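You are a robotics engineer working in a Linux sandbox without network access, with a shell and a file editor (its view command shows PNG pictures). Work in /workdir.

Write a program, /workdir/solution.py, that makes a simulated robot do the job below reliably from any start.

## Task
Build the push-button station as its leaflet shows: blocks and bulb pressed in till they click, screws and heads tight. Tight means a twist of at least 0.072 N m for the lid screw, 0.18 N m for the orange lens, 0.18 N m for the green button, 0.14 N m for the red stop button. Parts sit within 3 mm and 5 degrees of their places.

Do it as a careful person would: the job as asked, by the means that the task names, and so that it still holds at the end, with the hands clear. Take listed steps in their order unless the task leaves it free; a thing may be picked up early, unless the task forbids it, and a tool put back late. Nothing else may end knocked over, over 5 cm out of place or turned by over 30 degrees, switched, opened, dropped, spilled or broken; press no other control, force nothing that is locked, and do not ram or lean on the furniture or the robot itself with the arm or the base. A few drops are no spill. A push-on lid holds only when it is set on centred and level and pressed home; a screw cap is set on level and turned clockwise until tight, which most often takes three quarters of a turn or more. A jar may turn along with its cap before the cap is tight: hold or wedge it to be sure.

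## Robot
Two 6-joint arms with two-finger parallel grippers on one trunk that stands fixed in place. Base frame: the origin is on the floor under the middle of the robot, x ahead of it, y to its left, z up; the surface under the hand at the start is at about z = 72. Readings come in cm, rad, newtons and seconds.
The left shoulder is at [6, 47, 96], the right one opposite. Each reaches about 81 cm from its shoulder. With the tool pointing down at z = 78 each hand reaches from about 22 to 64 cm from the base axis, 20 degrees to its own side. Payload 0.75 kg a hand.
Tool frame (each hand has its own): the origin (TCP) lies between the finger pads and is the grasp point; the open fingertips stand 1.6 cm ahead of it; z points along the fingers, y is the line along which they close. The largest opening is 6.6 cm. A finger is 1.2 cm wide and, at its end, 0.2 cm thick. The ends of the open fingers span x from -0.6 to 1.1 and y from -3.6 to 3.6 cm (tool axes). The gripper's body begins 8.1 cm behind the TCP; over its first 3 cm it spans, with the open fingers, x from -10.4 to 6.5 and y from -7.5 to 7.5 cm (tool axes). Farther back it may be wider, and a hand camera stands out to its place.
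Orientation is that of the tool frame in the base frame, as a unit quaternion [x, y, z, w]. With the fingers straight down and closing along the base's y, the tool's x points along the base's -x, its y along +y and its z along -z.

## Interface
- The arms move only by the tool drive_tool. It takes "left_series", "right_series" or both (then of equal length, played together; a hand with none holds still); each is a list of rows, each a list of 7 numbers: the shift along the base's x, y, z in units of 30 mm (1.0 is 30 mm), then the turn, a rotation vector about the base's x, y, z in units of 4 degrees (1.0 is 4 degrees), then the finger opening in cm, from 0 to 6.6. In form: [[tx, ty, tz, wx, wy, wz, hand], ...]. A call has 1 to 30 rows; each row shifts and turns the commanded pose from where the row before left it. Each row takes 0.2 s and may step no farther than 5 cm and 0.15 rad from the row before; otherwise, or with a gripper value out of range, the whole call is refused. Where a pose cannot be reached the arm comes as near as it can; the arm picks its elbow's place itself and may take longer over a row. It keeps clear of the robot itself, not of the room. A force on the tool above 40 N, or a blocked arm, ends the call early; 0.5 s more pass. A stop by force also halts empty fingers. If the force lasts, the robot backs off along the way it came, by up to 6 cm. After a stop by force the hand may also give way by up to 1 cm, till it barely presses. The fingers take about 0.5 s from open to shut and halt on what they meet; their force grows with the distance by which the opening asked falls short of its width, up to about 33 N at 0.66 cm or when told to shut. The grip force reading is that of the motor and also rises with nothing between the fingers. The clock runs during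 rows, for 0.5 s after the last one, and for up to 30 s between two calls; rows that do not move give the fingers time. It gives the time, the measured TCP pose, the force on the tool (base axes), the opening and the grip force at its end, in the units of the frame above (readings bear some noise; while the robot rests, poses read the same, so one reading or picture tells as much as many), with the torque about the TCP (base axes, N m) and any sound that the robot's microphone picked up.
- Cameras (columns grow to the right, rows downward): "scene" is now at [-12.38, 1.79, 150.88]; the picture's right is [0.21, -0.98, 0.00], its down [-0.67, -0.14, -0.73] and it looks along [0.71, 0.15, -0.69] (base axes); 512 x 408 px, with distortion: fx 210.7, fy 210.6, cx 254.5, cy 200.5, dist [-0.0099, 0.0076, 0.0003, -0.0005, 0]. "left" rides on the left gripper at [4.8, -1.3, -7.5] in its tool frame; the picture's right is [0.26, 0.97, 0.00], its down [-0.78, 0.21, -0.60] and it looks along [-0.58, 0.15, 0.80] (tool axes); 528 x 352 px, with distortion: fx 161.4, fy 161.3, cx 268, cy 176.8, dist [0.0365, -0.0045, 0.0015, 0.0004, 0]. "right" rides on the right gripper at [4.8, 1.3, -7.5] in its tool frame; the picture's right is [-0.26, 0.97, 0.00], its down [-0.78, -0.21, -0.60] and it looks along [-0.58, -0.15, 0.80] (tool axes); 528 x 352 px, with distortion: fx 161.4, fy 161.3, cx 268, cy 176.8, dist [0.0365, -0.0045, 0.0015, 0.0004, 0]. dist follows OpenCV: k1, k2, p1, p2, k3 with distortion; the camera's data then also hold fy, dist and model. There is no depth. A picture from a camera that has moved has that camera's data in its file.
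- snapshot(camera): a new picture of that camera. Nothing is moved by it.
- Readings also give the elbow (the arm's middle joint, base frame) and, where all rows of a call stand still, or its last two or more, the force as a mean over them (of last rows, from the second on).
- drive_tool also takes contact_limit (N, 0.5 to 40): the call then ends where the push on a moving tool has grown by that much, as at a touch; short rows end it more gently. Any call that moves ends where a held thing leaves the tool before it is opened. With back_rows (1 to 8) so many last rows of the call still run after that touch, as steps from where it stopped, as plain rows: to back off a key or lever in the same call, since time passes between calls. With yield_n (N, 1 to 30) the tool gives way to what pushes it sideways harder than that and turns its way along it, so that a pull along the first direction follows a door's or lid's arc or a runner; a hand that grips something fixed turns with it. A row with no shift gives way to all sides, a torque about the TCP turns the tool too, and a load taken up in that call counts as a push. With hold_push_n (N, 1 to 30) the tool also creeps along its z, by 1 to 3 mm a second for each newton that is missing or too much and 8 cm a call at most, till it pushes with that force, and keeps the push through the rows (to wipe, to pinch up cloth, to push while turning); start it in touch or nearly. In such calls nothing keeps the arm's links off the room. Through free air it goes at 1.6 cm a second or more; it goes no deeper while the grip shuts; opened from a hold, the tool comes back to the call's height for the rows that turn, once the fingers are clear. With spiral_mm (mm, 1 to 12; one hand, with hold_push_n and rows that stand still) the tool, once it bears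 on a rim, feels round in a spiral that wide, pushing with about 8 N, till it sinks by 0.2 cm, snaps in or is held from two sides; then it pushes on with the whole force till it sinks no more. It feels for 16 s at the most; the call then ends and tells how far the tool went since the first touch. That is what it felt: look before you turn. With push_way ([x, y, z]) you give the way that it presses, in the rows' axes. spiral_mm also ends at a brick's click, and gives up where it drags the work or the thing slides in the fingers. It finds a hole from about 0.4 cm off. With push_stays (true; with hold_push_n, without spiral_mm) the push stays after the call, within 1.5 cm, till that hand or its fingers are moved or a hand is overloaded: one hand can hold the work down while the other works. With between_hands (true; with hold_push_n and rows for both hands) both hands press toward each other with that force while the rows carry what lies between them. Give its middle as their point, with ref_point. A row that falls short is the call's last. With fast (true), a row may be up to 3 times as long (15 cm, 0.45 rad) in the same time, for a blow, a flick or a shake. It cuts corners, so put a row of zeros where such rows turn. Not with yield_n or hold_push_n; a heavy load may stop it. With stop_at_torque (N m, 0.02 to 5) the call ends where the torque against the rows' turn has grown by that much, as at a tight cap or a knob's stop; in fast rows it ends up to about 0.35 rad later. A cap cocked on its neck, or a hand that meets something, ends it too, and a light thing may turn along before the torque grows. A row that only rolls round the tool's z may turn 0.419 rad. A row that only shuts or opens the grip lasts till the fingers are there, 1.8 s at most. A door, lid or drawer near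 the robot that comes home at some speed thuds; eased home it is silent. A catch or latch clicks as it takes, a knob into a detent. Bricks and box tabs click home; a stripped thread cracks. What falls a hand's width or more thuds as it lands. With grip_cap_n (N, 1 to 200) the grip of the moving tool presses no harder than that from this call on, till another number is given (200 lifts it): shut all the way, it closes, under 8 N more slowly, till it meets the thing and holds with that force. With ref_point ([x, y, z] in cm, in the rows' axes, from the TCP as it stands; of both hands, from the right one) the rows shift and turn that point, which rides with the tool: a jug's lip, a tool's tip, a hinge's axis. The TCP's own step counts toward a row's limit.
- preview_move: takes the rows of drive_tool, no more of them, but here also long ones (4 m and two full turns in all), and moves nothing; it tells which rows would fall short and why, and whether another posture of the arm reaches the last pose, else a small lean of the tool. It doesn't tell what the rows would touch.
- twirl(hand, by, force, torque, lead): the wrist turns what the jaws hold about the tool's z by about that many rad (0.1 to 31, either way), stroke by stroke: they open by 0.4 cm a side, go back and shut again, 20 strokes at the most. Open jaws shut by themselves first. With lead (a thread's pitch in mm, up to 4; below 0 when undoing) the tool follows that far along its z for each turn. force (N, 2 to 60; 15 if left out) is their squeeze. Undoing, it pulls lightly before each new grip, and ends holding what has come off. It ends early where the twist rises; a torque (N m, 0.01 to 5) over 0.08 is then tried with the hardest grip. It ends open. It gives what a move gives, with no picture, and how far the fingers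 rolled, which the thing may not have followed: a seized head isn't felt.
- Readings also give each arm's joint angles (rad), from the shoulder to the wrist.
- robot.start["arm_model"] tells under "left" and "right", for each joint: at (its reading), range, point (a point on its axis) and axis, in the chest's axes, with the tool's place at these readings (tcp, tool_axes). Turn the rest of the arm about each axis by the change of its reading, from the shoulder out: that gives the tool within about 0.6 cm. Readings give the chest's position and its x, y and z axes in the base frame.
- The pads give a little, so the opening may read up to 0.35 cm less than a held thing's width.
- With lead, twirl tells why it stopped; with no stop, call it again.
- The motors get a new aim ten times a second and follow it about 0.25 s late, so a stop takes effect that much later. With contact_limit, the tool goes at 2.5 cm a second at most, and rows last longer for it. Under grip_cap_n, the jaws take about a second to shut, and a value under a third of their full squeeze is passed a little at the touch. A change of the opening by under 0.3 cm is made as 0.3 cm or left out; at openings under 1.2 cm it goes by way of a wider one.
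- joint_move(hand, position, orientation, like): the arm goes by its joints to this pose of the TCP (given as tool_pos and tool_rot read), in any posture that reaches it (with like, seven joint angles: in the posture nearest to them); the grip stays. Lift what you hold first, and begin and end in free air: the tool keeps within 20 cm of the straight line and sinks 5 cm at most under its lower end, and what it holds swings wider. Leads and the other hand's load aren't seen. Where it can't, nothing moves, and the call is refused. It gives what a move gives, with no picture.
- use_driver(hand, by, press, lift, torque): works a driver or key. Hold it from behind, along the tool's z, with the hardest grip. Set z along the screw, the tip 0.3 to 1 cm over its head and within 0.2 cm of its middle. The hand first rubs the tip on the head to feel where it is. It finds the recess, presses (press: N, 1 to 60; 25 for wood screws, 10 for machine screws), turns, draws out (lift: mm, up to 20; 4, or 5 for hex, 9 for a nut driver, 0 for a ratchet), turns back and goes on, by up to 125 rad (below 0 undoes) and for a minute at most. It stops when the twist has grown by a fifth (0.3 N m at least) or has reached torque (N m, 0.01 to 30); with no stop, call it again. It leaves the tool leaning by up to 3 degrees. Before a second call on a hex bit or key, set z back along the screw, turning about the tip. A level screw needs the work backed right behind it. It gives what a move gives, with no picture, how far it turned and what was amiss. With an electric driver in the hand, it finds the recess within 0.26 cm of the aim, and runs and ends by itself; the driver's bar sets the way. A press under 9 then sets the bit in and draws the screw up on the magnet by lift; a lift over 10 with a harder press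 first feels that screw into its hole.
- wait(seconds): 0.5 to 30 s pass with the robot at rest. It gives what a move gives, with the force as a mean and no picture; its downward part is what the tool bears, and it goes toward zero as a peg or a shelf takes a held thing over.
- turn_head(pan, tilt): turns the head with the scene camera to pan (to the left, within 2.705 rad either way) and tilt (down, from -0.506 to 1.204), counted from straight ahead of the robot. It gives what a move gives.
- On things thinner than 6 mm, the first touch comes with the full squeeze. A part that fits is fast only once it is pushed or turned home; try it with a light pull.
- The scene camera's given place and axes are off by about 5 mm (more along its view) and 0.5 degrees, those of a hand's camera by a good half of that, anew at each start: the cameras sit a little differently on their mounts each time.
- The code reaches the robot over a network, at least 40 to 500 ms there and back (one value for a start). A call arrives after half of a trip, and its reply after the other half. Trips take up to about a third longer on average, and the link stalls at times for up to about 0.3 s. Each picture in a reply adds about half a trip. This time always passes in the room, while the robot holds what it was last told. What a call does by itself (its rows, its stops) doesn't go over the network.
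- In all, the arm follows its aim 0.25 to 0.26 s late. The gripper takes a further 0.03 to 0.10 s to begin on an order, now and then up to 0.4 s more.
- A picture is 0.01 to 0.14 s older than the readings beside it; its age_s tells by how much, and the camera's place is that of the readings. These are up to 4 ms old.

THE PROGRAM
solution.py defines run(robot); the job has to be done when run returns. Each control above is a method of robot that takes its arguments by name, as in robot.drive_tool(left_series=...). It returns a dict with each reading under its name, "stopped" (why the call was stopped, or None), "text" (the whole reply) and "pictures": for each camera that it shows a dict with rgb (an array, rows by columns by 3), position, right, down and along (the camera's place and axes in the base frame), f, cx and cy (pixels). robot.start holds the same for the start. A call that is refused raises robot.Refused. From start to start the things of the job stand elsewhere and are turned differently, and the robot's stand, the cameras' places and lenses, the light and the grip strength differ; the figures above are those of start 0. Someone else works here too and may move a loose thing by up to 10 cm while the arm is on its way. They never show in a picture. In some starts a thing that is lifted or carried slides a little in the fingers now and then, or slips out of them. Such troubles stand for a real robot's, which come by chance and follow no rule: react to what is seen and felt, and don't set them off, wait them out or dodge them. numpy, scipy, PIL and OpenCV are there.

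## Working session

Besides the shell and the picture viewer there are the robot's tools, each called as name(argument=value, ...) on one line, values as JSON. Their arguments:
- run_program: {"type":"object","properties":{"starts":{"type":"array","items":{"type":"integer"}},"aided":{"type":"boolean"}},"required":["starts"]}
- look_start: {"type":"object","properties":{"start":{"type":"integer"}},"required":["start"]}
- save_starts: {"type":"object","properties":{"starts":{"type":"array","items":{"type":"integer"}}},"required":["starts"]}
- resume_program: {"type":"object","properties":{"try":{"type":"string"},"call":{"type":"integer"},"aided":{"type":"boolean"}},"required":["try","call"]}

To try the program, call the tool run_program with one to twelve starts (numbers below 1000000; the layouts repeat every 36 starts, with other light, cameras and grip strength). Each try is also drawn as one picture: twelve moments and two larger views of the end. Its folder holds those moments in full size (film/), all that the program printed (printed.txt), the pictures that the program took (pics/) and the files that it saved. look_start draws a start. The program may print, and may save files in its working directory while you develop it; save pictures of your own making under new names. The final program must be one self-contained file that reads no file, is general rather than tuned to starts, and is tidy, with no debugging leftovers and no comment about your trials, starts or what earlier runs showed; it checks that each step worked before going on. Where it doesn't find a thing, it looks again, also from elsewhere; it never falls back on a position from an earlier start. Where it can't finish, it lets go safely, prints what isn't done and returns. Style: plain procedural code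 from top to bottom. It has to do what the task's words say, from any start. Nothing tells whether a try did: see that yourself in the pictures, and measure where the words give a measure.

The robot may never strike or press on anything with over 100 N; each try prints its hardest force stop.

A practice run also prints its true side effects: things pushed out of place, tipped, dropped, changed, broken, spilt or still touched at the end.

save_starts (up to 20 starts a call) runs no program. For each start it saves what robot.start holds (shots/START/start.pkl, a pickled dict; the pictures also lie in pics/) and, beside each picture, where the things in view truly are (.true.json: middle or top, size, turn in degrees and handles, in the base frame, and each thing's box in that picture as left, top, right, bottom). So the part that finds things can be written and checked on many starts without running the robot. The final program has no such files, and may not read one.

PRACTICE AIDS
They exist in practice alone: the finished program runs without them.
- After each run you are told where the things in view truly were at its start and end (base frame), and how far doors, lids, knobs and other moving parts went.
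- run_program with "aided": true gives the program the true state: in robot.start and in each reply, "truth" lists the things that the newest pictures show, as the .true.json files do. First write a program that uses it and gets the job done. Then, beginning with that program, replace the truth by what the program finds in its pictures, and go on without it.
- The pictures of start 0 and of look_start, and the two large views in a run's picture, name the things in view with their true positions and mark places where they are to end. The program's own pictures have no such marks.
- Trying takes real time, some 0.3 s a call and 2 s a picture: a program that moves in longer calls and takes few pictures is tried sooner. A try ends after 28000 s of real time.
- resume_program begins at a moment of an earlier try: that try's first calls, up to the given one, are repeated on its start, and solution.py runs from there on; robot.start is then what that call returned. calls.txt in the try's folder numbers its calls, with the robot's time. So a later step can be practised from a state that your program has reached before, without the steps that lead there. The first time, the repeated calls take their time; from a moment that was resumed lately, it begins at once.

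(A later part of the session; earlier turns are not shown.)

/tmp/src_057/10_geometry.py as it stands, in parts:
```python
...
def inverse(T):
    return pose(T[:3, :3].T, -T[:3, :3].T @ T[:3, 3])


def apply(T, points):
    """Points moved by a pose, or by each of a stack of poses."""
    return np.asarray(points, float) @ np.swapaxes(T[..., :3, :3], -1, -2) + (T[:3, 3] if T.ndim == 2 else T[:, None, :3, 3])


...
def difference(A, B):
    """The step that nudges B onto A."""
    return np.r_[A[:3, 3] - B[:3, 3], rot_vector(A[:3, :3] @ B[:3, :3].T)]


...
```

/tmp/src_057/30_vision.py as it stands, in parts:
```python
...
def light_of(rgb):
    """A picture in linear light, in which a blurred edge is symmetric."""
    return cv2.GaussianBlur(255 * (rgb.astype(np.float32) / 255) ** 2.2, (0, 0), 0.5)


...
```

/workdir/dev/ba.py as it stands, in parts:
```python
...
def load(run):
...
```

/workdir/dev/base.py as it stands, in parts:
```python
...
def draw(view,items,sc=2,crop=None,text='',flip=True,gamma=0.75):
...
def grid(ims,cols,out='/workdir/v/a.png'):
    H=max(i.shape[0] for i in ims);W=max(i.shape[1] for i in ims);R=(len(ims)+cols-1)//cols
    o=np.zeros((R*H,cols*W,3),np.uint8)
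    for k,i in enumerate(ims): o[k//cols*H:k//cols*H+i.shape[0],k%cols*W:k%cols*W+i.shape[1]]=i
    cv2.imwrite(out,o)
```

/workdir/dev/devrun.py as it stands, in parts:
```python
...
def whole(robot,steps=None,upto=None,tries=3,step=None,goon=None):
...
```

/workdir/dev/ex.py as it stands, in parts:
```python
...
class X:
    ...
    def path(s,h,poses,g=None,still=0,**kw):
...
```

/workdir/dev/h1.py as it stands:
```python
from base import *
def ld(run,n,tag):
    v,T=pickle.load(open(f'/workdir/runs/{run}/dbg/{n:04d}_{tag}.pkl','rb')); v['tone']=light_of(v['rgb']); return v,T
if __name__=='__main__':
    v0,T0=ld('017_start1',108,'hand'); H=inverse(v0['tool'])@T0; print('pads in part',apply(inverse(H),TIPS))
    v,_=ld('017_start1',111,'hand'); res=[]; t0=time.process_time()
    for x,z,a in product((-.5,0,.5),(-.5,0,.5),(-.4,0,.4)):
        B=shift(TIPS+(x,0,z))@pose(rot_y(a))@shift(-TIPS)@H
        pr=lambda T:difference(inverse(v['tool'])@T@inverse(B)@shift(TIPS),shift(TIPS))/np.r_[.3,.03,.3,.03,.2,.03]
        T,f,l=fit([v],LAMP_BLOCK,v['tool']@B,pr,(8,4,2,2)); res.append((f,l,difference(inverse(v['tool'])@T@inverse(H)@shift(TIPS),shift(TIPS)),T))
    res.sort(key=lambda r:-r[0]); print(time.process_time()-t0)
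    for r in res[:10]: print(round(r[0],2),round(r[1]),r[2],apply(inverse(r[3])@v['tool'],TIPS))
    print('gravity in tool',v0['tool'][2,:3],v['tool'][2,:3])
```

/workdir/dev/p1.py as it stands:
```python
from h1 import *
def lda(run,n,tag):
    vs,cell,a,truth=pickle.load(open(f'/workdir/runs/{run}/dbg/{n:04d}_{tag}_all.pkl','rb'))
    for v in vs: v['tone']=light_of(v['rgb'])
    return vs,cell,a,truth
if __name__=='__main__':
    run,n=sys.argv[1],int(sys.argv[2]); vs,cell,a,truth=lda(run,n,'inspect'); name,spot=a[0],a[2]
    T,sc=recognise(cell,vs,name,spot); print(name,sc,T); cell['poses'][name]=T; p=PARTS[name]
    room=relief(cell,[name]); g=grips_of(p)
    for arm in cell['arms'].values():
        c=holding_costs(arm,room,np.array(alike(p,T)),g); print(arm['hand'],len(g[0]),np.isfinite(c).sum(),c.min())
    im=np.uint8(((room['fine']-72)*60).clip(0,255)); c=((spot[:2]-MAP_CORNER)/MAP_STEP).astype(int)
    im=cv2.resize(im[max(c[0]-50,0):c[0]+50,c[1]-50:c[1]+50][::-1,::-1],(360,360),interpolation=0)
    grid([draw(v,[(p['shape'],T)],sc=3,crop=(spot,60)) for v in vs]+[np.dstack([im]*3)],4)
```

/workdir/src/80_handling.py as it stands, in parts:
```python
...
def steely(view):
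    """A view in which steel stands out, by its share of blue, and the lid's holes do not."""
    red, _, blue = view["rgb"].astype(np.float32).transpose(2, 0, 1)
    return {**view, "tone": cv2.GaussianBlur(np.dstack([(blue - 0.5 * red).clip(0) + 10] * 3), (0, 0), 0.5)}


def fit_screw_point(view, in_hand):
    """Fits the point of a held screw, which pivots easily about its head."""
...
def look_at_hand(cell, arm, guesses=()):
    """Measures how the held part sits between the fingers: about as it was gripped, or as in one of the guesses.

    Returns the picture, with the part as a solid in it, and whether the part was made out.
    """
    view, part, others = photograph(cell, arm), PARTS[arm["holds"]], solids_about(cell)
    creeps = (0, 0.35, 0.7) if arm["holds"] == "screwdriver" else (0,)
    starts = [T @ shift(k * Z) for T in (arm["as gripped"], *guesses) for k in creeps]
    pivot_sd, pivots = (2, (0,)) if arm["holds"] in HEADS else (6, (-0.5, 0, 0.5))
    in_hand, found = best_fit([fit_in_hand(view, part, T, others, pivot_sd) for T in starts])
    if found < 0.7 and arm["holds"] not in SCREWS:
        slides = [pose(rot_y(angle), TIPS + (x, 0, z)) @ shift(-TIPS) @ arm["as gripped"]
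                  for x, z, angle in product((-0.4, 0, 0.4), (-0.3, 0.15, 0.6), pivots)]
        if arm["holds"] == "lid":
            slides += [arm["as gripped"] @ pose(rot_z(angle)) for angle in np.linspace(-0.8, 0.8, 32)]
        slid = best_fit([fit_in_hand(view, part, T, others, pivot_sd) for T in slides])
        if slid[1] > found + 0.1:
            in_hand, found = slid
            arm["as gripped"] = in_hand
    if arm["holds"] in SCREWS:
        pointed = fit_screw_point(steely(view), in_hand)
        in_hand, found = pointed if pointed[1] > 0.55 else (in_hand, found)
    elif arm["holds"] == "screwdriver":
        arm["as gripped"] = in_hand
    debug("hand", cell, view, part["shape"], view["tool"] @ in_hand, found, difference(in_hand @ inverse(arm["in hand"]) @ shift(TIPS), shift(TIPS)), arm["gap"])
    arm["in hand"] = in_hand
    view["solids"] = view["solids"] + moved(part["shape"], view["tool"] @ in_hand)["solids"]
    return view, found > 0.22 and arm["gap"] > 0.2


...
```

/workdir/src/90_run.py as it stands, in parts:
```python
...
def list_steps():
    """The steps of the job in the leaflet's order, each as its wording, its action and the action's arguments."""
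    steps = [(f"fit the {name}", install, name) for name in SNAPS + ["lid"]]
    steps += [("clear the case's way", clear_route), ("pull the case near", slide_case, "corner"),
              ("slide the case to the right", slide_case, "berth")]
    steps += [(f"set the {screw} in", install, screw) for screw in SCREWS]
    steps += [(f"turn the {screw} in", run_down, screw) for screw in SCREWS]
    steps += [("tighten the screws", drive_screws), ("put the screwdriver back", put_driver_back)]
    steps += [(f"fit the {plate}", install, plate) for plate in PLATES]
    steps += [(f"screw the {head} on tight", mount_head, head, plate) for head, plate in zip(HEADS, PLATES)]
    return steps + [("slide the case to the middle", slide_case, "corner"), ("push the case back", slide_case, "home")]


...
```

```bash
cd /workdir/dev && cat > k10.py <<'E'
from p1 import *
import re
ims=[];sc=[]
for d in sorted(glob.glob('/workdir/runs/062_start*')):
    on=False
    for l in open(d+'/trace.txt'):
        if 'CHECKPOINT' in l: on=' set the' in l
        if on and '] hand ' in l:
            n=int(l[1:].split()[0])
            try: v,T=pickle.load(open(f'{d}/dbg/{n:04d}_hand.pkl','rb'))
            except Exception: continue
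            v['tone']=light_of(v['rgb']); H=inverse(v['tool'])@T
            P,s=fit_screw_point(steely(v),H); sc.append(s)
            if s<0.55:
                print(d[-8:],n,'%.2f'%s,np.round(difference(P,H),2))
                if len(ims)<16: ims.append(draw(v,[(SCREW,v['tool']@P)],sc=5,crop=(apply(v['tool']@H,2*Z),30)))
print(len(sc),np.round(np.percentile(sc,[5,10,25,50]),2))
grid(ims,4)
E
time timeout 200 python k10.py
```

```text
start101 846 0.00 [-0.9   0.   -0.11 -0.   -0.24  0.  ]
start101 849 0.05 [-1.14 -0.01 -0.16  0.   -0.3  -0.  ]
start105 856 0.46 [-0.18 -0.06 -0.04  0.02 -0.05  0.  ]
start105 866 0.54 [-0.12 -0.06 -0.03  0.02 -0.03  0.  ]
start105 868 0.39 [-0.29 -0.04 -0.06  0.01 -0.08 -0.  ]
start105 876 0.46 [-0.09 -0.09 -0.02  0.02 -0.02  0.  ]
start105 878 0.14 [-0.26 -0.05 -0.04  0.01 -0.07 -0.  ]
start105 892 0.30 [-0.29 -0.06 -0.06  0.02 -0.08 -0.  ]
start105 894 0.00 [-0.47  0.   -0.07 -0.   -0.12  0.  ]
start105 903 0.31 [-0.34 -0.   -0.04  0.   -0.09  0.  ]
start105 906 0.02 [-0.63 -0.01 -0.09  0.   -0.17 -0.  ]
start105 916 0.24 [-0.52 -0.   -0.08  0.   -0.14  0.  ]
start105 918 0.00 [-1.12 -0.   -0.14  0.   -0.3  -0.  ]
start105 1087 0.16 [-0.6   0.05 -0.58 -0.02 -0.22 -0.  ]
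start105 1090 0.01 [ 0.22 -0.01  0.16  0.    0.07  0.  ]
start105 1092 0.08 [ 0.3  -0.04  0.25  0.01  0.1   0.  ]
start105 1100 0.10 [ 0.35 -0.    0.31  0.    0.12  0.  ]
start105 1103 0.15 [ 0.33  0.    0.29 -0.    0.12 -0.  ]
start105 1113 0.11 [ 0.33  0.    0.3  -0.    0.12 -0.  ]
start105 1115 0.13 [ 0.36 -0.01  0.32  0.    0.13  0.  ]
_start98 873 0.47 [-0.05  0.11 -0.01 -0.03 -0.01 -0.  ]
_start98 888 0.43 [-0.05  0.1  -0.01 -0.03 -0.01 -0.  ]
145 [0.1  0.31 0.79 0.87]
real	0m7.913s
user	0m7.627s
sys	0m0.179s
```

```bash
cd /workdir && sed -i 's/pointed if pointed\[1\] > 0.55 else/pointed if pointed[1] > 0.38 else/' src/80_handling.py && grep -n "CHECKPOINT" runs/062_start105/trace.txt | head -20 && cat > solution.py <<'E'
import sys; sys.path.insert(0,'/workdir/dev')
from devrun import *
def run(robot):
    k=[s[0] for s in list_steps()].index('tighten the screws')
    whole(robot,tries=3,upto=k-1)
E
cd dev && python -c "
from base import *
print([s[0] for s in list_steps()])"
```

```text
1:[0 0s] CHECKPOINT fit the white lamp block cpu 0 real 0
31:[180 322s] CHECKPOINT fit the green switch block cpu 17 real 319
60:[268 477s] CHECKPOINT fit the red switch block cpu 23 real 513
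90:[351 624s] CHECKPOINT fit the bulb cpu 29 real 680
114:[410 739s] CHECKPOINT fit the lid cpu 32 real 863
133:[461 823s] CHECKPOINT clear the case's way cpu 33 real 946
160:[683 1211s] CHECKPOINT pull the case near cpu 48 real 1271
174:[716 1261s] CHECKPOINT slide the case to the right cpu 49 real 1377
182:[744 1305s] CHECKPOINT set the right screw in cpu 49 real 1443
199:[802 1394s] CHECKPOINT set the left screw in cpu 54 real 1547
316:[1790 3223s] CHECKPOINT end cpu 118 real 3254
['fit the white lamp block', 'fit the green switch block', 'fit the red switch block', 'fit the bulb', 'fit the lid', "clear the case's way", 'pull the case near', 'slide the case to the right', 'set the right screw in', 'set the left screw in', 'turn the right screw in', 'turn the left screw in', 'tighten the screws', 'put the screwdriver back', 'fit the black plate', 'fit the white plate', 'fit the red plate', 'screw the green button on tight', 'screw the orange lens on tight', 'screw the red stop button on tight', 'slide the case to the middle', 'push the case back']
```

resume_program(try="062_start101", call=744, aided=true)

```text
start 101: the program ran to its end; ended at 1395 s after 185 calls; force stops 0; side effects: none; picture: runs/067_start101/film.png
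truly, at the start (base frame, cm): station lid middle [33.8, -5.0, 74.8], turned -90.0 degrees; white legend plate middle [50.6, 25.0, 73.3], turned -90.0 degrees; black legend plate middle [36.7, 8.0, 73.3], turned -172.0 degrees; red legend plate middle [42.6, 25.5, 73.3], turned -90.0 degrees; white lamp block middle [31.3, 21.1, 73.8], turned 50.0 degrees; green switch block middle [58.9, 20.6, 73.6], turned 15.0 degrees; red switch block middle [55.7, 31.3, 73.8], turned 92.0 degrees; pilot bulb middle [42.3, 9.4, 73.5], turned -20.0 degrees; lid screw middle [42.3, -21.8, 74.9], turned -90.0 degrees; lid screw middle [42.3, -26.2, 74.9], turned -90.0 degrees; orange lens middle [28.3, -36.2, 74.2], turned -42.0 degrees; green button middle [36.2, -43.0, 73.4], turned 44.0 degrees; red stop button middle [30.8, -23.2, 74.3], turned -7.0 degrees; station case middle [45.3, -5.0, 74.8], turned -90.0 degrees; button kit board middle [41.3, -5.0, 73.6], turned -90.0 degrees; red screwdriver middle [50.3, -29.5, 74.4], turned 90.0 degrees
truly, at the end (base frame, cm): station lid middle [33.3, -8.9, 78.3], turned -90.0 degrees; white legend plate middle [50.6, 25.0, 73.3], turned -90.0 degrees; black legend plate middle [50.2, 42.2, 72.5], turned -105.0 degrees; red legend plate middle [42.6, 25.5, 73.3], turned -90.0 degrees; white lamp block middle [33.3, -4.3, 75.7], turned 90.0 degrees; green switch block middle [33.3, -8.9, 75.9], turned 90.0 degrees; red switch block middle [33.4, -13.5, 75.9], turned 90.0 degrees; pilot bulb middle [33.3, -4.3, 77.7], turned 90.0 degrees; lid screw middle [33.4, -16.7, 77.7], turned -87.0 degrees; lid screw middle [33.3, -1.1, 78.0], turned -60.0 degrees; orange lens middle [28.3, -36.2, 74.2], turned -42.0 degrees; green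 button middle [36.2, -43.1, 73.4], turned 43.0 degrees; red stop button middle [39.0, -33.9, 74.3], turned -26.0 degrees; red screwdriver middle [50.3, -29.5, 74.4], turned 90.0 degrees
```

```bash
cd /workdir && cut -c1-170 runs/067_start101/trace.txt | grep -v "station\|\] hand" | tail -40; python dev/build.py && python -m pyflakes solution.py 2>/dev/null; wc -l solution.py; grep -n "debug\|checkpoint\|pickle\|open(" solution.py
```

```text
[744 1092s] RESUMED (0.0, '/workdir/runs/062_start101/ck/744.pkl', 744)
[744 1092s] CHECKPOINT set the left screw in cpu 1 real 1093
[753 1107s] inspect left screw 0.524 [ 42.177 -26.329  74.894]
[753 1107s] PLAN left screw right True 0.86 [-0.002 -0.002 -1.   ] [ 0.  0. -1.]
[756 1112s] hover 0.721 [ 0.077 -0.028 -0.004  0.     0.     0.   ]
[766 1127s] grip 0.78 0.86 [ 0.007 -0.024 -0.036  0.003 -0.003  0.006]
[781 1152s] aligned left screw 0 [0.042 0.057 4.058 0.002 0.001 0.004]
[785 1155s] lower -0.072 [ 0.132  0.204  3.692  0.008 -0.002  0.004] [-1.3 -0.1  4.8]
[797 1171s] aligned left screw 1 [-0.039 -0.005  3.696  0.001 -0.004  0.001]
[800 1173s] lower 0.372 [ 0.012  0.068  3.248  0.003 -0.006  0.001] [ 0.  -0.5  0.7]
[815 1185s] sunk 0.503 [-0.015  0.033  0.203] [-1.2 -1.7  4.7]
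[829 1203s] check left screw 0.503 [ 0.084 -0.057  0.343 -0.001 -0.007 -0.001]
[829 1203s] CHECKPOINT turn the right screw in cpu 5 real 1235
[836 1215s] gripped [-0.054  0.043  0.058] [-0.56 -0.57  1.37] 0.78
[838 1224s] turned right screw 0.2 inf 0.07 [-1.5 -4.6  5.2] 0.78 [(77.9, 62.0)]
[853 1248s] gripped [ 0.044  0.033 -0.01 ] [-0.83  0.47  3.91] 0.78
[855 1254s] turned right screw 0.2 inf 0.02 [-2.1  0.   3.6] 0.78 [(77.9, 102.0)]
[872 1283s] gripped [0.045 0.031 0.089] [-0.21 -0.87  4.22] 0.78
[874 1290s] turned right screw 0.2 inf 0.02 [-1.  -1.8  6. ] 0.78 [(77.8, 143.0)]
[890 1317s] gripped [0.07  0.008 0.031] [ 0.3  -0.46  3.58] 0.78
[892 1325s] turned right screw 0.2 inf 0.02 [ 0.2 -0.1  3.3] 0.78 [(77.7, 182.0)]
[909 1353s] gripped [-0.039  0.019  0.11 ] [-1.12 -1.37  3.79] 0.78
[911 1362s] turned right screw 0.2 inf 0.12 [ 1.9 -1.4  1.1] 0.78 [(77.7, 3.0)]
[925 1382s] check right screw 0.516 [-0.022 -0.237  0.088 -0.041  0.012  0.   ]
[929 1395s] CHECKPOINT end cpu 9 real 1571
unused globals []
2340 lines; longest 137
2339 solution.py
```

run_program(starts=[108,109,110,111,112,113,114,115,116,117,118,119])

```text
start 108: the program ran to its end; ended at 3377 s after 1923 calls; force stops 0; side effects: none; picture: runs/068_start108/film.png
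truly, at the start (base frame, cm): station lid middle [38.8, 0.0, 74.8], turned -90.0 degrees; white legend plate middle [56.5, 42.4, 72.4], turned -24.0 degrees; black legend plate middle [36.6, 15.8, 73.3], turned 177.0 degrees; red legend plate middle [47.6, 30.5, 73.3], turned -90.0 degrees; white lamp block middle [35.3, 26.2, 73.8], turned 158.0 degrees; green switch block middle [61.7, 2.7, 73.8], turned -10.0 degrees; red switch block middle [65.0, 23.9, 72.9], turned 177.0 degrees; pilot bulb middle [39.7, 10.9, 73.5], turned -71.0 degrees; lid screw middle [47.3, -16.8, 74.9], turned -90.0 degrees; lid screw middle [47.3, -21.2, 74.9], turned -90.0 degrees; orange lens middle [32.5, -30.6, 74.2], turned 160.0 degrees; green button middle [30.2, -12.9, 73.8], turned -150.0 degrees; red stop button middle [32.1, -21.5, 74.3], turned -164.0 degrees; button kit board middle [46.3, 0.0, 73.6], turned -90.0 degrees; station case middle [50.3, 0.0, 74.8], turned -90.0 degrees; red screwdriver middle [55.3, -24.5, 74.4], turned 90.0 degrees
truly, at the end (base frame, cm): station lid middle [49.5, 0.2, 78.3], turned -88.0 degrees; white legend plate middle [48.7, 4.8, 79.7], turned -89.0 degrees; black legend plate middle [48.9, 0.1, 79.7], turned -87.0 degrees; red legend plate middle [48.9, -4.4, 79.7], turned -89.0 degrees; lid screw middle [49.8, -7.7, 77.7], turned -93.0 degrees; lid screw middle [49.3, 7.9, 77.7], turned -13.0 degrees; orange lens middle [49.4, 4.8, 80.8], turned 160.0 degrees; green button middle [49.5, 0.2, 80.4], turned 178.0 degrees; red stop button middle [49.6, -4.4, 81.0], turned -159.0 degrees; red screwdriver middle [55.0, -24.7, 74.4], turned 90.0 degrees

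start 109: the program ran to its end; ended at 3119 s after 2018 calls; force stops 0; side effects: none; picture: runs/068_start109/film.png
truly, at the start (base frame, cm): station lid middle [33.8, -5.0, 74.8], turned -90.0 degrees; white legend plate middle [53.7, 28.5, 73.3], turned -169.0 degrees; black legend plate middle [30.7, 21.3, 73.3], turned 160.0 degrees; red legend plate middle [42.4, 36.7, 72.4], turned -80.0 degrees; white lamp block middle [31.5, 10.6, 73.8], turned 9.0 degrees; green switch block middle [56.1, -3.7, 73.8], turned -89.0 degrees; red switch block middle [60.7, 13.3, 72.9], turned 4.0 degrees; pilot bulb middle [36.4, 21.8, 73.5], turned 48.0 degrees; orange lens middle [33.4, -17.1, 74.2], turned -105.0 degrees; green button middle [24.9, -34.8, 73.8], turned 138.0 degrees; red stop button middle [29.3, -23.5, 74.3], turned 25.0 degrees; station case middle [45.3, -5.0, 74.8], turned -90.0 degrees; button kit board middle [41.3, -5.0, 73.6], turned -90.0 degrees; red screwdriver middle [50.3, -29.5, 74.4], turned 90.0 degrees
truly, at the end (base frame, cm): station lid middle [45.0, -4.8, 78.3], turned -90.0 degrees; white legend plate middle [44.4, -0.3, 79.7], turned -90.0 degrees; black legend plate middle [44.4, -4.9, 79.7], turned -89.0 degrees; red legend plate middle [44.3, -9.5, 79.7], turned -89.0 degrees; lid screw middle [45.0, -12.7, 77.7], turned -96.0 degrees; lid screw middle [45.1, 2.9, 77.7], turned -79.0 degrees; orange lens middle [45.0, -0.2, 80.8], turned -101.0 degrees; green button middle [45.0, -4.8, 80.4], turned 135.0 degrees; red stop button middle [45.0, -9.4, 81.0], turned 10.0 degrees; red screwdriver middle [50.2, -29.6, 74.4], turned 89.0 degrees

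start 110: the program ran to its end; ended at 3689 s after 1970 calls; force stops 0; side effects: none; picture: runs/068_start110/film.png
truly, at the start (base frame, cm): station lid middle [33.8, 5.0, 74.8], turned -90.0 degrees; white legend plate middle [47.4, 46.8, 72.4], turned -68.0 degrees; black legend plate middle [26.3, 13.9, 73.3], turned 34.0 degrees; red legend plate middle [54.6, 42.7, 73.3], turned -164.0 degrees; white lamp block middle [37.3, 43.7, 73.4], turned 76.0 degrees; green switch block middle [55.4, 19.2, 73.8], turned 148.0 degrees; red switch block middle [56.2, 0.9, 73.8], turned -17.0 degrees; pilot bulb middle [31.7, 31.2, 73.5], turned -47.0 degrees; lid screw middle [42.3, -11.8, 74.9], turned -90.0 degrees; orange lens middle [27.2, -21.3, 74.2], turned -169.0 degrees; green button middle [37.0, -36.8, 72.9], turned -167.0 degrees; red stop button middle [28.5, -12.3, 74.3], turned 45.0 degrees; station case middle [45.3, 5.0, 74.8], turned -90.0 degrees; button kit board middle [41.3, 5.0, 73.6], turned -90.0 degrees; button station leaflet middle [74.9, 16.5, 85.3], turned -102.0 degrees; red screwdriver middle [50.3, -19.5, 74.4], turned 90.0 degrees
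truly, at the end (base frame, cm): station lid middle [45.2, 5.3, 78.3], turned -89.0 degrees; white legend plate middle [44.5, 9.9, 79.7], turned -89.0 degrees; black legend plate middle [44.6, 5.3, 79.7], turned -88.0 degrees; red legend plate middle [44.6, 0.8, 79.7], turned -90.0 degrees; lid screw middle [45.1, 13.1, 77.7], turned -37.0 degrees; orange lens middle [45.2, 9.9, 80.8], turned -100.0 degrees; green button middle [45.2, 5.3, 80.4], turned 85.0 degrees; red stop button middle [45.3, 0.7, 81.0], turned 49.0 degrees; red screwdriver middle [50.3, -19.6, 74.4], turned 90.0 degrees

start 111: the program ran to its end; ended at 3518 s after 2084 calls; force stops 0; side effects: none; picture: runs/068_start111/film.png
truly, at the start (base frame, cm): station lid middle [34.1, 10.1, 74.8], turned -64.0 degrees; white legend plate middle [48.9, 44.6, 72.4], turned -4.0 degrees; black legend plate middle [47.6, 29.0, 73.3], turned -90.0 degrees; red legend plate middle [47.6, 35.5, 73.3], turned -90.0 degrees; white lamp block middle [36.2, 24.6, 73.8], turned -65.0 degrees; green switch block middle [58.8, 10.0, 73.8], turned 33.0 degrees; red switch block middle [59.8, 16.6, 73.8], turned 81.0 degrees; pilot bulb middle [46.4, 19.4, 73.5], turned 88.0 degrees; lid screw middle [47.3, -11.8, 74.9], turned -90.0 degrees; lid screw middle [47.3, -16.2, 74.9], turned -90.0 degrees; orange lens middle [33.1, -20.5, 74.2], turned -170.0 degrees; green button middle [29.1, -6.8, 73.5], turned -95.0 degrees; red stop button middle [30.5, -14.3, 74.3], turned 127.0 degrees; station case middle [50.3, 5.0, 74.8], turned -90.0 degrees; button kit board middle [46.3, 5.0, 73.6], turned -90.0 degrees; red screwdriver middle [55.3, -19.5, 74.4], turned 90.0 degrees
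truly, at the end (base frame, cm): station lid middle [49.6, 5.0, 78.3], turned -89.0 degrees; white legend plate middle [48.8, 9.6, 79.7], turned -89.0 degrees; black legend plate middle [49.0, 5.0, 79.7], turned -90.0 degrees; red legend plate middle [49.0, 0.4, 79.7], turned -90.0 degrees; lid screw middle [49.5, 12.8, 77.7], turned -83.0 degrees; orange lens middle [49.6, 9.6, 80.8], turned -165.0 degrees; green button middle [49.6, 5.0, 80.4], turned -97.0 degrees; red stop button middle [49.7, 0.4, 81.0], turned 114.0 degrees; red screwdriver middle [55.3, -19.8, 74.4], turned 90.0 degrees
Setback: the white lamp block has slid in the fingers

start 112: the program ran to its end; ended at 5077 s after 2630 calls; force stops 0; side effects: none; picture: runs/068_start112/film.png
truly, at the start (base frame, cm): station lid middle [38.8, 0.0, 74.8], turned -90.0 degrees; white legend plate middle [58.9, 41.5, 72.4], turned -17.0 degrees; black legend plate middle [30.4, 15.1, 73.3], turned -167.0 degrees; red legend plate middle [47.6, 30.5, 73.3], turned -90.0 degrees; white lamp block middle [33.4, 21.2, 73.8], turned -55.0 degrees; green switch block middle [61.3, 5.3, 73.8], turned -166.0 degrees; red switch block middle [63.6, 27.1, 73.6], turned 0.0 degrees; pilot bulb middle [44.2, 38.9, 72.6], turned 124.0 degrees; lid screw middle [47.3, -16.8, 74.9], turned -90.0 degrees; orange lens middle [31.7, -8.4, 74.2], turned -127.0 degrees; green button middle [30.3, -30.7, 73.8], turned -122.0 degrees; red stop button middle [30.4, -14.3, 74.3], turned -73.0 degrees; button kit board middle [46.3, 0.0, 73.6], turned -90.0 degrees; station case middle [50.3, 0.0, 74.8], turned -90.0 degrees; red screwdriver middle [55.3, -24.5, 74.4], turned 90.0 degrees
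truly, at the end (base frame, cm): station lid middle [49.7, 0.0, 78.3], turned -91.0 degrees; white legend plate middle [49.1, 4.5, 79.7], turned -91.0 degrees; black legend plate middle [49.1, 0.0, 79.7], turned -91.0 degrees; red legend plate middle [49.0, -4.6, 79.7], turned -92.0 degrees; lid screw middle [49.7, -7.9, 77.7], turned -117.0 degrees; lid screw middle [49.9, 7.7, 77.7], turned -40.0 degrees; orange lens middle [49.8, 4.6, 80.8], turned -135.0 degrees; green button middle [49.7, 0.0, 80.4], turned -126.0 degrees; red stop button middle [49.7, -4.6, 81.0], turned 106.0 degrees; red screwdriver middle [54.9, -24.5, 74.4], turned 91.0 degrees
Setback: the black plate has slid in the fingers
Setback: the red plate has slipped under the red stop button
Setback: the right arm stopped: stopped in row 4 (right hand): the held thing left the tool; the commanded pose is now the measured one

start 113: the program ran to its end; ended at 3704 s after 2149 calls; force stops 0; side effects: none; picture: runs/068_start113/film.png
truly, at the start (base frame, cm): station lid middle [38.8, -5.0, 74.8], turned -90.0 degrees; white legend plate middle [57.1, 36.5, 72.4], turned -85.0 degrees; black legend plate middle [34.8, 8.4, 73.3], turned 160.0 degrees; red legend plate middle [44.4, 32.3, 73.2], turned 88.0 degrees; white lamp block middle [40.2, -20.4, 73.8], turned 157.0 degrees; green switch block middle [64.4, 14.2, 73.4], turned -9.0 degrees; red switch block middle [62.5, 28.3, 73.8], turned 17.0 degrees; pilot bulb middle [51.1, 8.8, 73.5], turned -103.0 degrees; orange lens middle [43.9, -49.8, 73.4], turned 180.0 degrees; green button middle [34.9, -19.7, 73.8], turned -53.0 degrees; red stop button middle [33.2, -40.0, 74.3], turned -165.0 degrees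; red screwdriver middle [55.3, -29.5, 74.4], turned 90.0 degrees; button kit board middle [46.3, -5.0, 73.6], turned -90.0 degrees; station case middle [50.3, -5.0, 74.8], turned -90.0 degrees
truly, at the end (base frame, cm): station lid middle [50.7, -5.2, 78.3], turned -92.0 degrees; white legend plate middle [50.1, -0.6, 79.7], turned -93.0 degrees; black legend plate middle [50.0, -5.2, 79.7], turned -91.0 degrees; red legend plate middle [49.9, -9.8, 79.7], turned -91.0 degrees; lid screw middle [50.5, -13.1, 77.7], turned -177.0 degrees; lid screw middle [50.9, 2.5, 77.7], turned -77.0 degrees; orange lens middle [50.9, -0.6, 80.8], turned 163.0 degrees; green button middle [50.7, -5.2, 80.4], turned -70.0 degrees; red stop button middle [50.6, -9.8, 81.0], turned -129.0 degrees; red screwdriver middle [55.0, -29.6, 74.4], turned 90.0 degrees

start 114: the program ran to its end; ended at 3377 s after 2164 calls; force stops 0; side effects: none; picture: runs/068_start114/film.png
truly, at the start (base frame, cm): station lid middle [34.2, 8.2, 74.8], turned 104.0 degrees; white legend plate middle [58.2, 35.7, 73.4], turned -179.0 degrees; black legend plate middle [33.6, 21.9, 73.3], turned 130.0 degrees; red legend plate middle [46.3, 38.3, 72.9], turned 88.0 degrees; white lamp block middle [30.0, -11.0, 73.8], turned 126.0 degrees; green switch block middle [58.6, 14.0, 73.8], turned 77.0 degrees; red switch block middle [61.2, 9.6, 73.8], turned -8.0 degrees; pilot bulb middle [31.0, -5.6, 73.5], turned -25.0 degrees; lid screw middle [47.3, -16.8, 74.9], turned -90.0 degrees; lid screw middle [47.3, -21.2, 74.9], turned -90.0 degrees; orange lens middle [40.4, -15.4, 74.2], turned -74.0 degrees; green button middle [30.9, -26.9, 73.8], turned 63.0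 degrees; red stop button middle [31.9, -18.2, 74.3], turned -168.0 degrees; red screwdriver middle [55.3, -24.5, 74.4], turned 90.0 degrees; station case middle [50.3, 0.0, 74.8], turned -90.0 degrees; button kit board middle [46.3, 0.0, 73.6], turned -90.0 degrees
truly, at the end (base frame, cm): station lid middle [49.7, 0.4, 78.3], turned -90.0 degrees; white legend plate middle [49.0, 5.0, 79.7], turned -89.0 degrees; black legend plate middle [49.0, 0.4, 79.7], turned -90.0 degrees; red legend plate middle [49.0, -4.3, 79.7], turned -89.0 degrees; lid screw middle [49.8, -7.4, 77.7], turned -106.0 degrees; lid screw middle [49.7, 8.2, 77.7], turned -104.0 degrees; orange lens middle [49.7, 5.0, 80.8], turned -81.0 degrees; green button middle [49.7, 0.4, 80.4], turned 35.0 degrees; red stop button middle [49.7, -4.2, 81.0], turned -178.0 degrees; red screwdriver middle [55.3, -24.5, 74.4], turned 90.0 degrees
Setback: the lid does not sit in its place
Setback: the white plate has slid in the fingers

start 115: the program ran to its end; ended at 3174 s after 1876 calls; force stops 0; side effects: none; picture: runs/068_start115/film.png
truly, at the start (base frame, cm): station lid middle [33.0, 7.3, 74.8], turned 83.0 degrees; white legend plate middle [53.8, 38.9, 73.3], turned 160.0 degrees; black legend plate middle [42.6, 29.0, 73.3], turned -90.0 degrees; red legend plate middle [42.6, 35.5, 73.3], turned -90.0 degrees; white lamp block middle [43.3, 22.5, 74.5], turned -90.0 degrees; green switch block middle [55.7, 1.6, 73.8], turned 165.0 degrees; red switch block middle [58.0, 11.3, 73.8], turned 0.0 degrees; pilot bulb middle [31.0, 31.1, 73.5], turned -8.0 degrees; lid screw middle [42.3, -11.8, 74.9], turned -90.0 degrees; lid screw middle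 [42.3, -16.2, 74.9], turned -90.0 degrees; orange lens middle [38.7, -33.4, 73.8], turned -96.0 degrees; green button middle [30.1, -29.6, 73.8], turned 162.0 degrees; red stop button middle [26.5, -17.6, 74.3], turned -2.0 degrees; red screwdriver middle [50.3, -19.5, 74.4], turned 90.0 degrees; station case middle [45.3, 5.0, 74.8], turned -90.0 degrees; button kit board middle [41.3, 5.0, 73.6], turned -90.0 degrees
truly, at the end (base frame, cm): station lid middle [44.8, 5.0, 78.3], turned -90.0 degrees; white legend plate middle [44.1, 9.5, 79.7], turned -90.0 degrees; black legend plate middle [44.1, 5.0, 79.7], turned -89.0 degrees; red legend plate middle [44.1, 0.4, 79.7], turned -91.0 degrees; lid screw middle [44.8, 12.8, 77.7], turned -90.0 degrees; orange lens middle [44.8, 9.6, 80.8], turned -146.0 degrees; green button middle [44.8, 5.0, 80.4], turned 143.0 degrees; red stop button middle [44.8, 0.4, 81.0], turned 16.0 degrees; red screwdriver middle [50.0, -19.7, 74.4], turned 90.0 degrees

start 116: the program ran to its end; ended at 3512 s after 1885 calls; force stops 0; side effects: none; picture: runs/068_start116/film.png
truly, at the start (base frame, cm): station lid middle [33.8, 5.0, 74.8], turned -90.0 degrees; white legend plate middle [49.6, 41.8, 73.3], turned 98.0 degrees; black legend plate middle [30.0, 23.5, 73.3], turned -87.0 degrees; red legend plate middle [42.6, 35.5, 73.3], turned -90.0 degrees; white lamp block middle [30.4, 35.4, 73.8], turned 24.0 degrees; green switch block middle [57.6, 22.5, 73.8], turned -1.0 degrees; red switch block middle [59.1, 13.0, 73.4], turned 10.0 degrees; pilot bulb middle [36.5, 43.2, 72.6], turned 91.0 degrees; lid screw middle [42.3, -11.8, 74.9], turned -90.0 degrees; lid screw middle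 [42.3, -16.2, 74.9], turned -90.0 degrees; orange lens middle [30.6, -18.5, 74.2], turned 149.0 degrees; green button middle [34.2, -8.5, 73.8], turned 113.0 degrees; red stop button middle [27.1, -24.5, 74.3], turned 75.0 degrees; station case middle [45.3, 5.0, 74.8], turned -90.0 degrees; button kit board middle [41.3, 5.0, 73.6], turned -90.0 degrees; red screwdriver middle [50.3, -19.5, 74.4], turned 90.0 degrees
truly, at the end (base frame, cm): station lid middle [44.7, 5.0, 78.3], turned -90.0 degrees; white legend plate middle [44.1, 9.6, 79.7], turned -90.0 degrees; black legend plate middle [44.0, 5.0, 79.7], turned -90.0 degrees; red legend plate middle [44.0, 0.4, 79.7], turned -91.0 degrees; lid screw middle [44.8, 12.8, 77.7], turned -85.0 degrees; orange lens middle [44.7, 9.6, 80.8], turned 150.0 degrees; green button middle [44.7, 5.0, 80.4], turned 53.0 degrees; red stop button middle [44.7, 0.4, 81.0], turned 76.0 degrees; red screwdriver middle [50.1, -19.6, 74.4], turned 90.0 degrees

start 117: the program ran to its end; ended at 5079 s after 2652 calls; force stops 0; side effects: none; picture: runs/068_start117/film.png
truly, at the start (base frame, cm): station lid middle [33.4, 1.3, 74.8], turned -85.0 degrees; white legend plate middle [45.5, 43.1, 73.1], turned -166.0 degrees; black legend plate middle [27.8, 28.2, 73.3], turned -12.0 degrees; red legend plate middle [42.6, 35.5, 73.3], turned -90.0 degrees; white lamp block middle [34.1, 15.8, 73.8], turned -73.0 degrees; green switch block middle [59.8, 34.4, 73.3], turned 0.0 degrees; red switch block middle [56.5, 14.6, 73.8], turned 4.0 degrees; pilot bulb middle [26.5, 1.7, 73.5], turned 20.0 degrees; lid screw middle [42.3, -11.8, 74.9], turned -90.0 degrees; lid screw middle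 [42.3, -16.2, 74.9], turned -90.0 degrees; orange lens middle [25.9, -9.7, 74.2], turned 83.0 degrees; green button middle [26.4, -19.1, 73.8], turned -26.0 degrees; red stop button middle [33.8, -12.0, 74.3], turned -90.0 degrees; station case middle [45.3, 5.0, 74.8], turned -90.0 degrees; button kit board middle [41.3, 5.0, 73.6], turned -90.0 degrees; red screwdriver middle [50.3, -19.5, 74.4], turned 90.0 degrees
truly, at the end (base frame, cm): station lid middle [44.3, 5.5, 78.3], turned -87.0 degrees; white legend plate middle [43.4, 10.1, 79.7], turned -88.0 degrees; black legend plate middle [43.6, 5.5, 79.7], turned -87.0 degrees; red legend plate middle [43.8, 0.9, 79.7], turned -88.0 degrees; lid screw middle [43.9, 13.3, 77.7], turned -107.0 degrees; orange lens middle [44.1, 10.1, 80.8], turned 143.0 degrees; green button middle [44.3, 5.5, 80.4], turned 19.0 degrees; red stop button middle [44.5, 0.9, 81.0], turned -80.0 degrees; red screwdriver middle [50.3, -19.6, 74.4], turned 90.0 degrees
Setback: the white lamp block does not sit in its place
Setback: the white lamp block was not gripped

start 118: the program ran to its end; ended at 3653 s after 2130 calls; force stops 0; side effects: none; picture: runs/068_start118/film.png
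truly, at the start (base frame, cm): station lid middle [33.8, -5.0, 74.8], turned -90.0 degrees; white legend plate middle [44.2, 37.5, 72.4], turned -13.0 degrees; black legend plate middle [31.5, 24.1, 73.3], turned -19.0 degrees; red legend plate middle [52.9, 33.7, 72.4], turned -101.0 degrees; white lamp block middle [34.7, 9.3, 73.8], turned -83.0 degrees; green switch block middle [59.5, 13.8, 72.9], turned 87.0 degrees; red switch block middle [54.1, 16.7, 73.8], turned -55.0 degrees; pilot bulb middle [27.5, -6.6, 73.5], turned -33.0 degrees; lid screw middle [42.3, -21.8, 74.9], turned -90.0 degrees; lid screw middle [42.3, -26.2, 74.9], turned -90.0 degrees; orange lens middle [27.0, -13.4, 74.2], turned -86.0 degrees; green button middle [25.4, -38.7, 73.8], turned -125.0 degrees; red stop button middle [33.1, -18.0, 74.3], turned 84.0 degrees; button kit board middle [41.3, -5.0, 73.6], turned -90.0 degrees; station case middle [45.3, -5.0, 74.8], turned -90.0 degrees; red screwdriver middle [50.3, -29.5, 74.4], turned 90.0 degrees
truly, at the end (base frame, cm): station lid middle [45.1, -5.0, 78.3], turned -90.0 degrees; white legend plate middle [44.4, -0.4, 79.7], turned -90.0 degrees; black legend plate middle [44.4, -5.0, 79.7], turned -89.0 degrees; red legend plate middle [44.4, -9.7, 79.7], turned -90.0 degrees; lid screw middle [45.1, -12.8, 77.7], turned -113.0 degrees; lid screw middle [45.1, 2.8, 77.7], turned -72.0 degrees; orange lens middle [45.1, -0.4, 80.8], turned -46.0 degrees; green button middle [45.1, -5.0, 80.4], turned -109.0 degrees; red stop button middle [45.1, -9.6, 81.0], turned 60.0 degrees; red screwdriver middle [50.2, -29.6, 74.4], turned 90.0 degrees
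Setback: the red plate was not gripped

start 119: the program ran to its end; ended at 3433 s after 2062 calls; force stops 0; side effects: none; picture: runs/068_start119/film.png
truly, at the start (base frame, cm): station lid middle [38.8, 0.0, 74.8], turned -90.0 degrees; white legend plate middle [57.6, 38.2, 73.2], turned -149.0 degrees; black legend plate middle [31.8, 9.6, 73.3], turned -118.0 degrees; red legend plate middle [51.2, 40.4, 72.4], turned 27.0 degrees; white lamp block middle [37.2, 34.4, 73.8], turned 18.0 degrees; green switch block middle [66.0, 26.4, 72.9], turned -108.0 degrees; red switch block middle [59.0, 15.1, 73.8], turned 11.0 degrees; pilot bulb middle [41.4, 36.0, 73.5], turned -40.0 degrees; lid screw middle [47.3, -21.2, 74.9], turned -90.0 degrees; orange lens middle [46.4, -38.7, 73.8], turned -58.0 degrees; green button middle [32.9, -21.3, 73.8], turned -34.0 degrees; red stop button middle [30.1, 1.4, 74.3], turned -56.0 degrees; button kit board middle [46.3, 0.0, 73.6], turned -90.0 degrees; station case middle [50.3, 0.0, 74.8], turned -90.0 degrees; red screwdriver middle [55.3, -24.5, 74.4], turned 90.0 degrees
truly, at the end (base frame, cm): station lid middle [50.1, 0.0, 78.3], turned -91.0 degrees; white legend plate middle [49.5, 4.6, 79.7], turned -91.0 degrees; black legend plate middle [49.4, 0.0, 79.7], turned -90.0 degrees; red legend plate middle [49.3, -4.5, 79.7], turned -92.0 degrees; lid screw middle [49.9, -7.8, 77.7], turned -93.0 degrees; lid screw middle [50.3, 7.8, 77.7], turned -77.0 degrees; orange lens middle [50.2, 4.6, 80.8], turned 59.0 degrees; green button middle [50.1, 0.0, 80.4], turned -71.0 degrees; red stop button middle [50.0, -4.6, 81.0], turned 167.0 degrees; red screwdriver middle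 [55.1, -24.5, 74.4], turned 91.0 degrees
```

```bash
cd /workdir && cp solution.py /tmp/solution_068.py && ls runs/068_start112 && ls runs/068_start112/film && ls runs/068_start112/pics | tail -4 && head -5 runs/068_start112/calls.txt | cut -c1-250 && grep -c . runs/068_start112/calls.txt && grep -i "torque\|click\|snap \|left the tool" runs/068_start112/calls.txt | cut -c1-220 | head -20
```

```text
calls.txt
film
film.png
pics
printed.txt
solution.py
00_0s.png
01_99s.png
02_210s.png
03_502s.png
04_858s.png
05_1318s.png
06_1798s.png
07_2453s.png
08_3015s.png
09_3706s.png
10_4257s.png
11_5077s.png
976_right.json
976_right.png
978_right.json
978_right.png
1 1.0 s joint_move
2 4.7 s drive_tool
3 5.8 s joint_move
4 10.2 s drive_tool
5 11.7 s turn_head
2630
```

View /workdir/runs/068_start112/film.png

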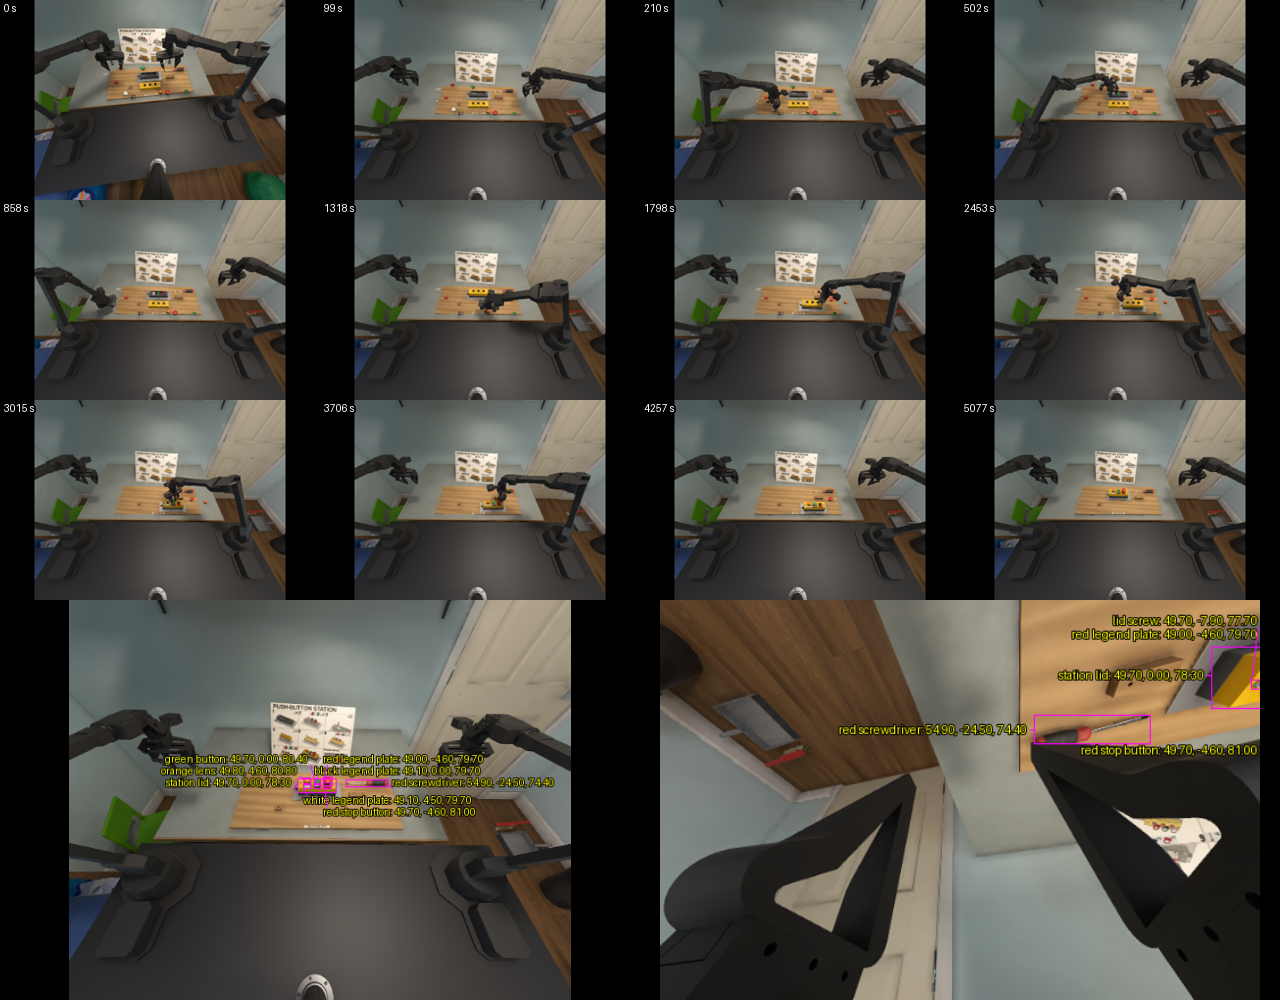

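```bash
cd /workdir/dev && cat runs 2>/dev/null; cat ../runs/068_start112/pics/976_right.json | head -c 600; echo; cat > f3.py <<'E'
import glob,os,json,cv2,numpy as np
def pics(d): return sorted([f for f in glob.glob(d+'/pics/*.png') if 'scene' not in f],key=lambda f:int(os.path.basename(f).split('_')[0]))
def proj(f,p):
    c=json.load(open(f[:-4]+'.json')); d=np.array(p)-c['position']; z=d@c['along']
    return np.array([c['cx']+c['f']*(d@c['right'])/z,c['cy']+c['f']*(d@c['down'])/z]),z
case={108:(50.3,0),109:(45.3,-5),110:(45.3,5),111:(50.3,5),112:(50.3,0),113:(50.3,-5),114:(50.3,0),115:(45.3,5),116:(45.3,5),117:(45.3,5),118:(45.3,-5),119:(50.3,0)}
A=[];B=[]
def crop(im,c,h,t):
    o=cv2.resize(cv2.getRectSubPix(im,(int(2.6*h),2*h),tuple(map(float,c))),(390,300),interpolation=cv2.INTER_CUBIC); cv2.putText(o,t,(4,16),0,0.55,(0,255,255),2); return o
for s,xy in case.items():
    P=pics(f'/workdir/runs/068_start{s}'); last=None
    for f in P:
        px,z=proj(f,(*xy,76.5))
        if 5<z<22 and 150<px[0]<380 and 40<px[1]<230:
            im=cv2.imread(f); h=cv2.cvtColor(cv2.getRectSubPix(im,(50,50),tuple(map(float,px))),cv2.COLOR_BGR2HSV)
            if ((h[...,0]>17)&(h[...,0]<35)&(h[...,1]>150)&(h[...,2]>70)).mean()>0.25 and last: break
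            last=crop(im,px,int(1250/z),f'{s} {os.path.basename(f)[:-4]}')
    A.append(last)
    f=P[-6]; B.append(crop(cv2.imread(f),(268,135),85,f'{s} {os.path.basename(f)[:-4]}'))
for n,L in (('a',A),('b',B)): cv2.imwrite(f'/workdir/v/fin_{n}.png',np.vstack([np.hstack(L[i:i+4]) for i in (0,4,8)]))
E
python f3.py
```

```text
{"position": [34.7, -6.05, 94.91], "right": [-0.6651, 0.7464, 0.0222], "down": [0.6401, 0.5546, 0.5318], "along": [0.3847, 0.3679, -0.8466], "f": 161.4, "cx": 268.0, "cy": 176.8, "fy": 161.3, "dist": [0.0365, -0.0045, 0.0015, 0.0004, 0], "model": "radial", "age_s": 0.03}Traceback (most recent call last):
  File "/workdir/dev/f3.py", line 16, in <module>
    if ((h[...,0]>17)&(h[...,0]<35)&(h[...,1]>150)&(h[...,2]>70)).mean()>0.25 and last: break
                                                                                  ^^^^
ValueError: The truth value of an array with more than one element is ambiguous. Use a.any() or a.all()
```

```bash
cd /workdir/dev && sed -i 's/ and last: break/ and last is not None: break/' f3.py && python f3.py
```

```text
(no output)
```

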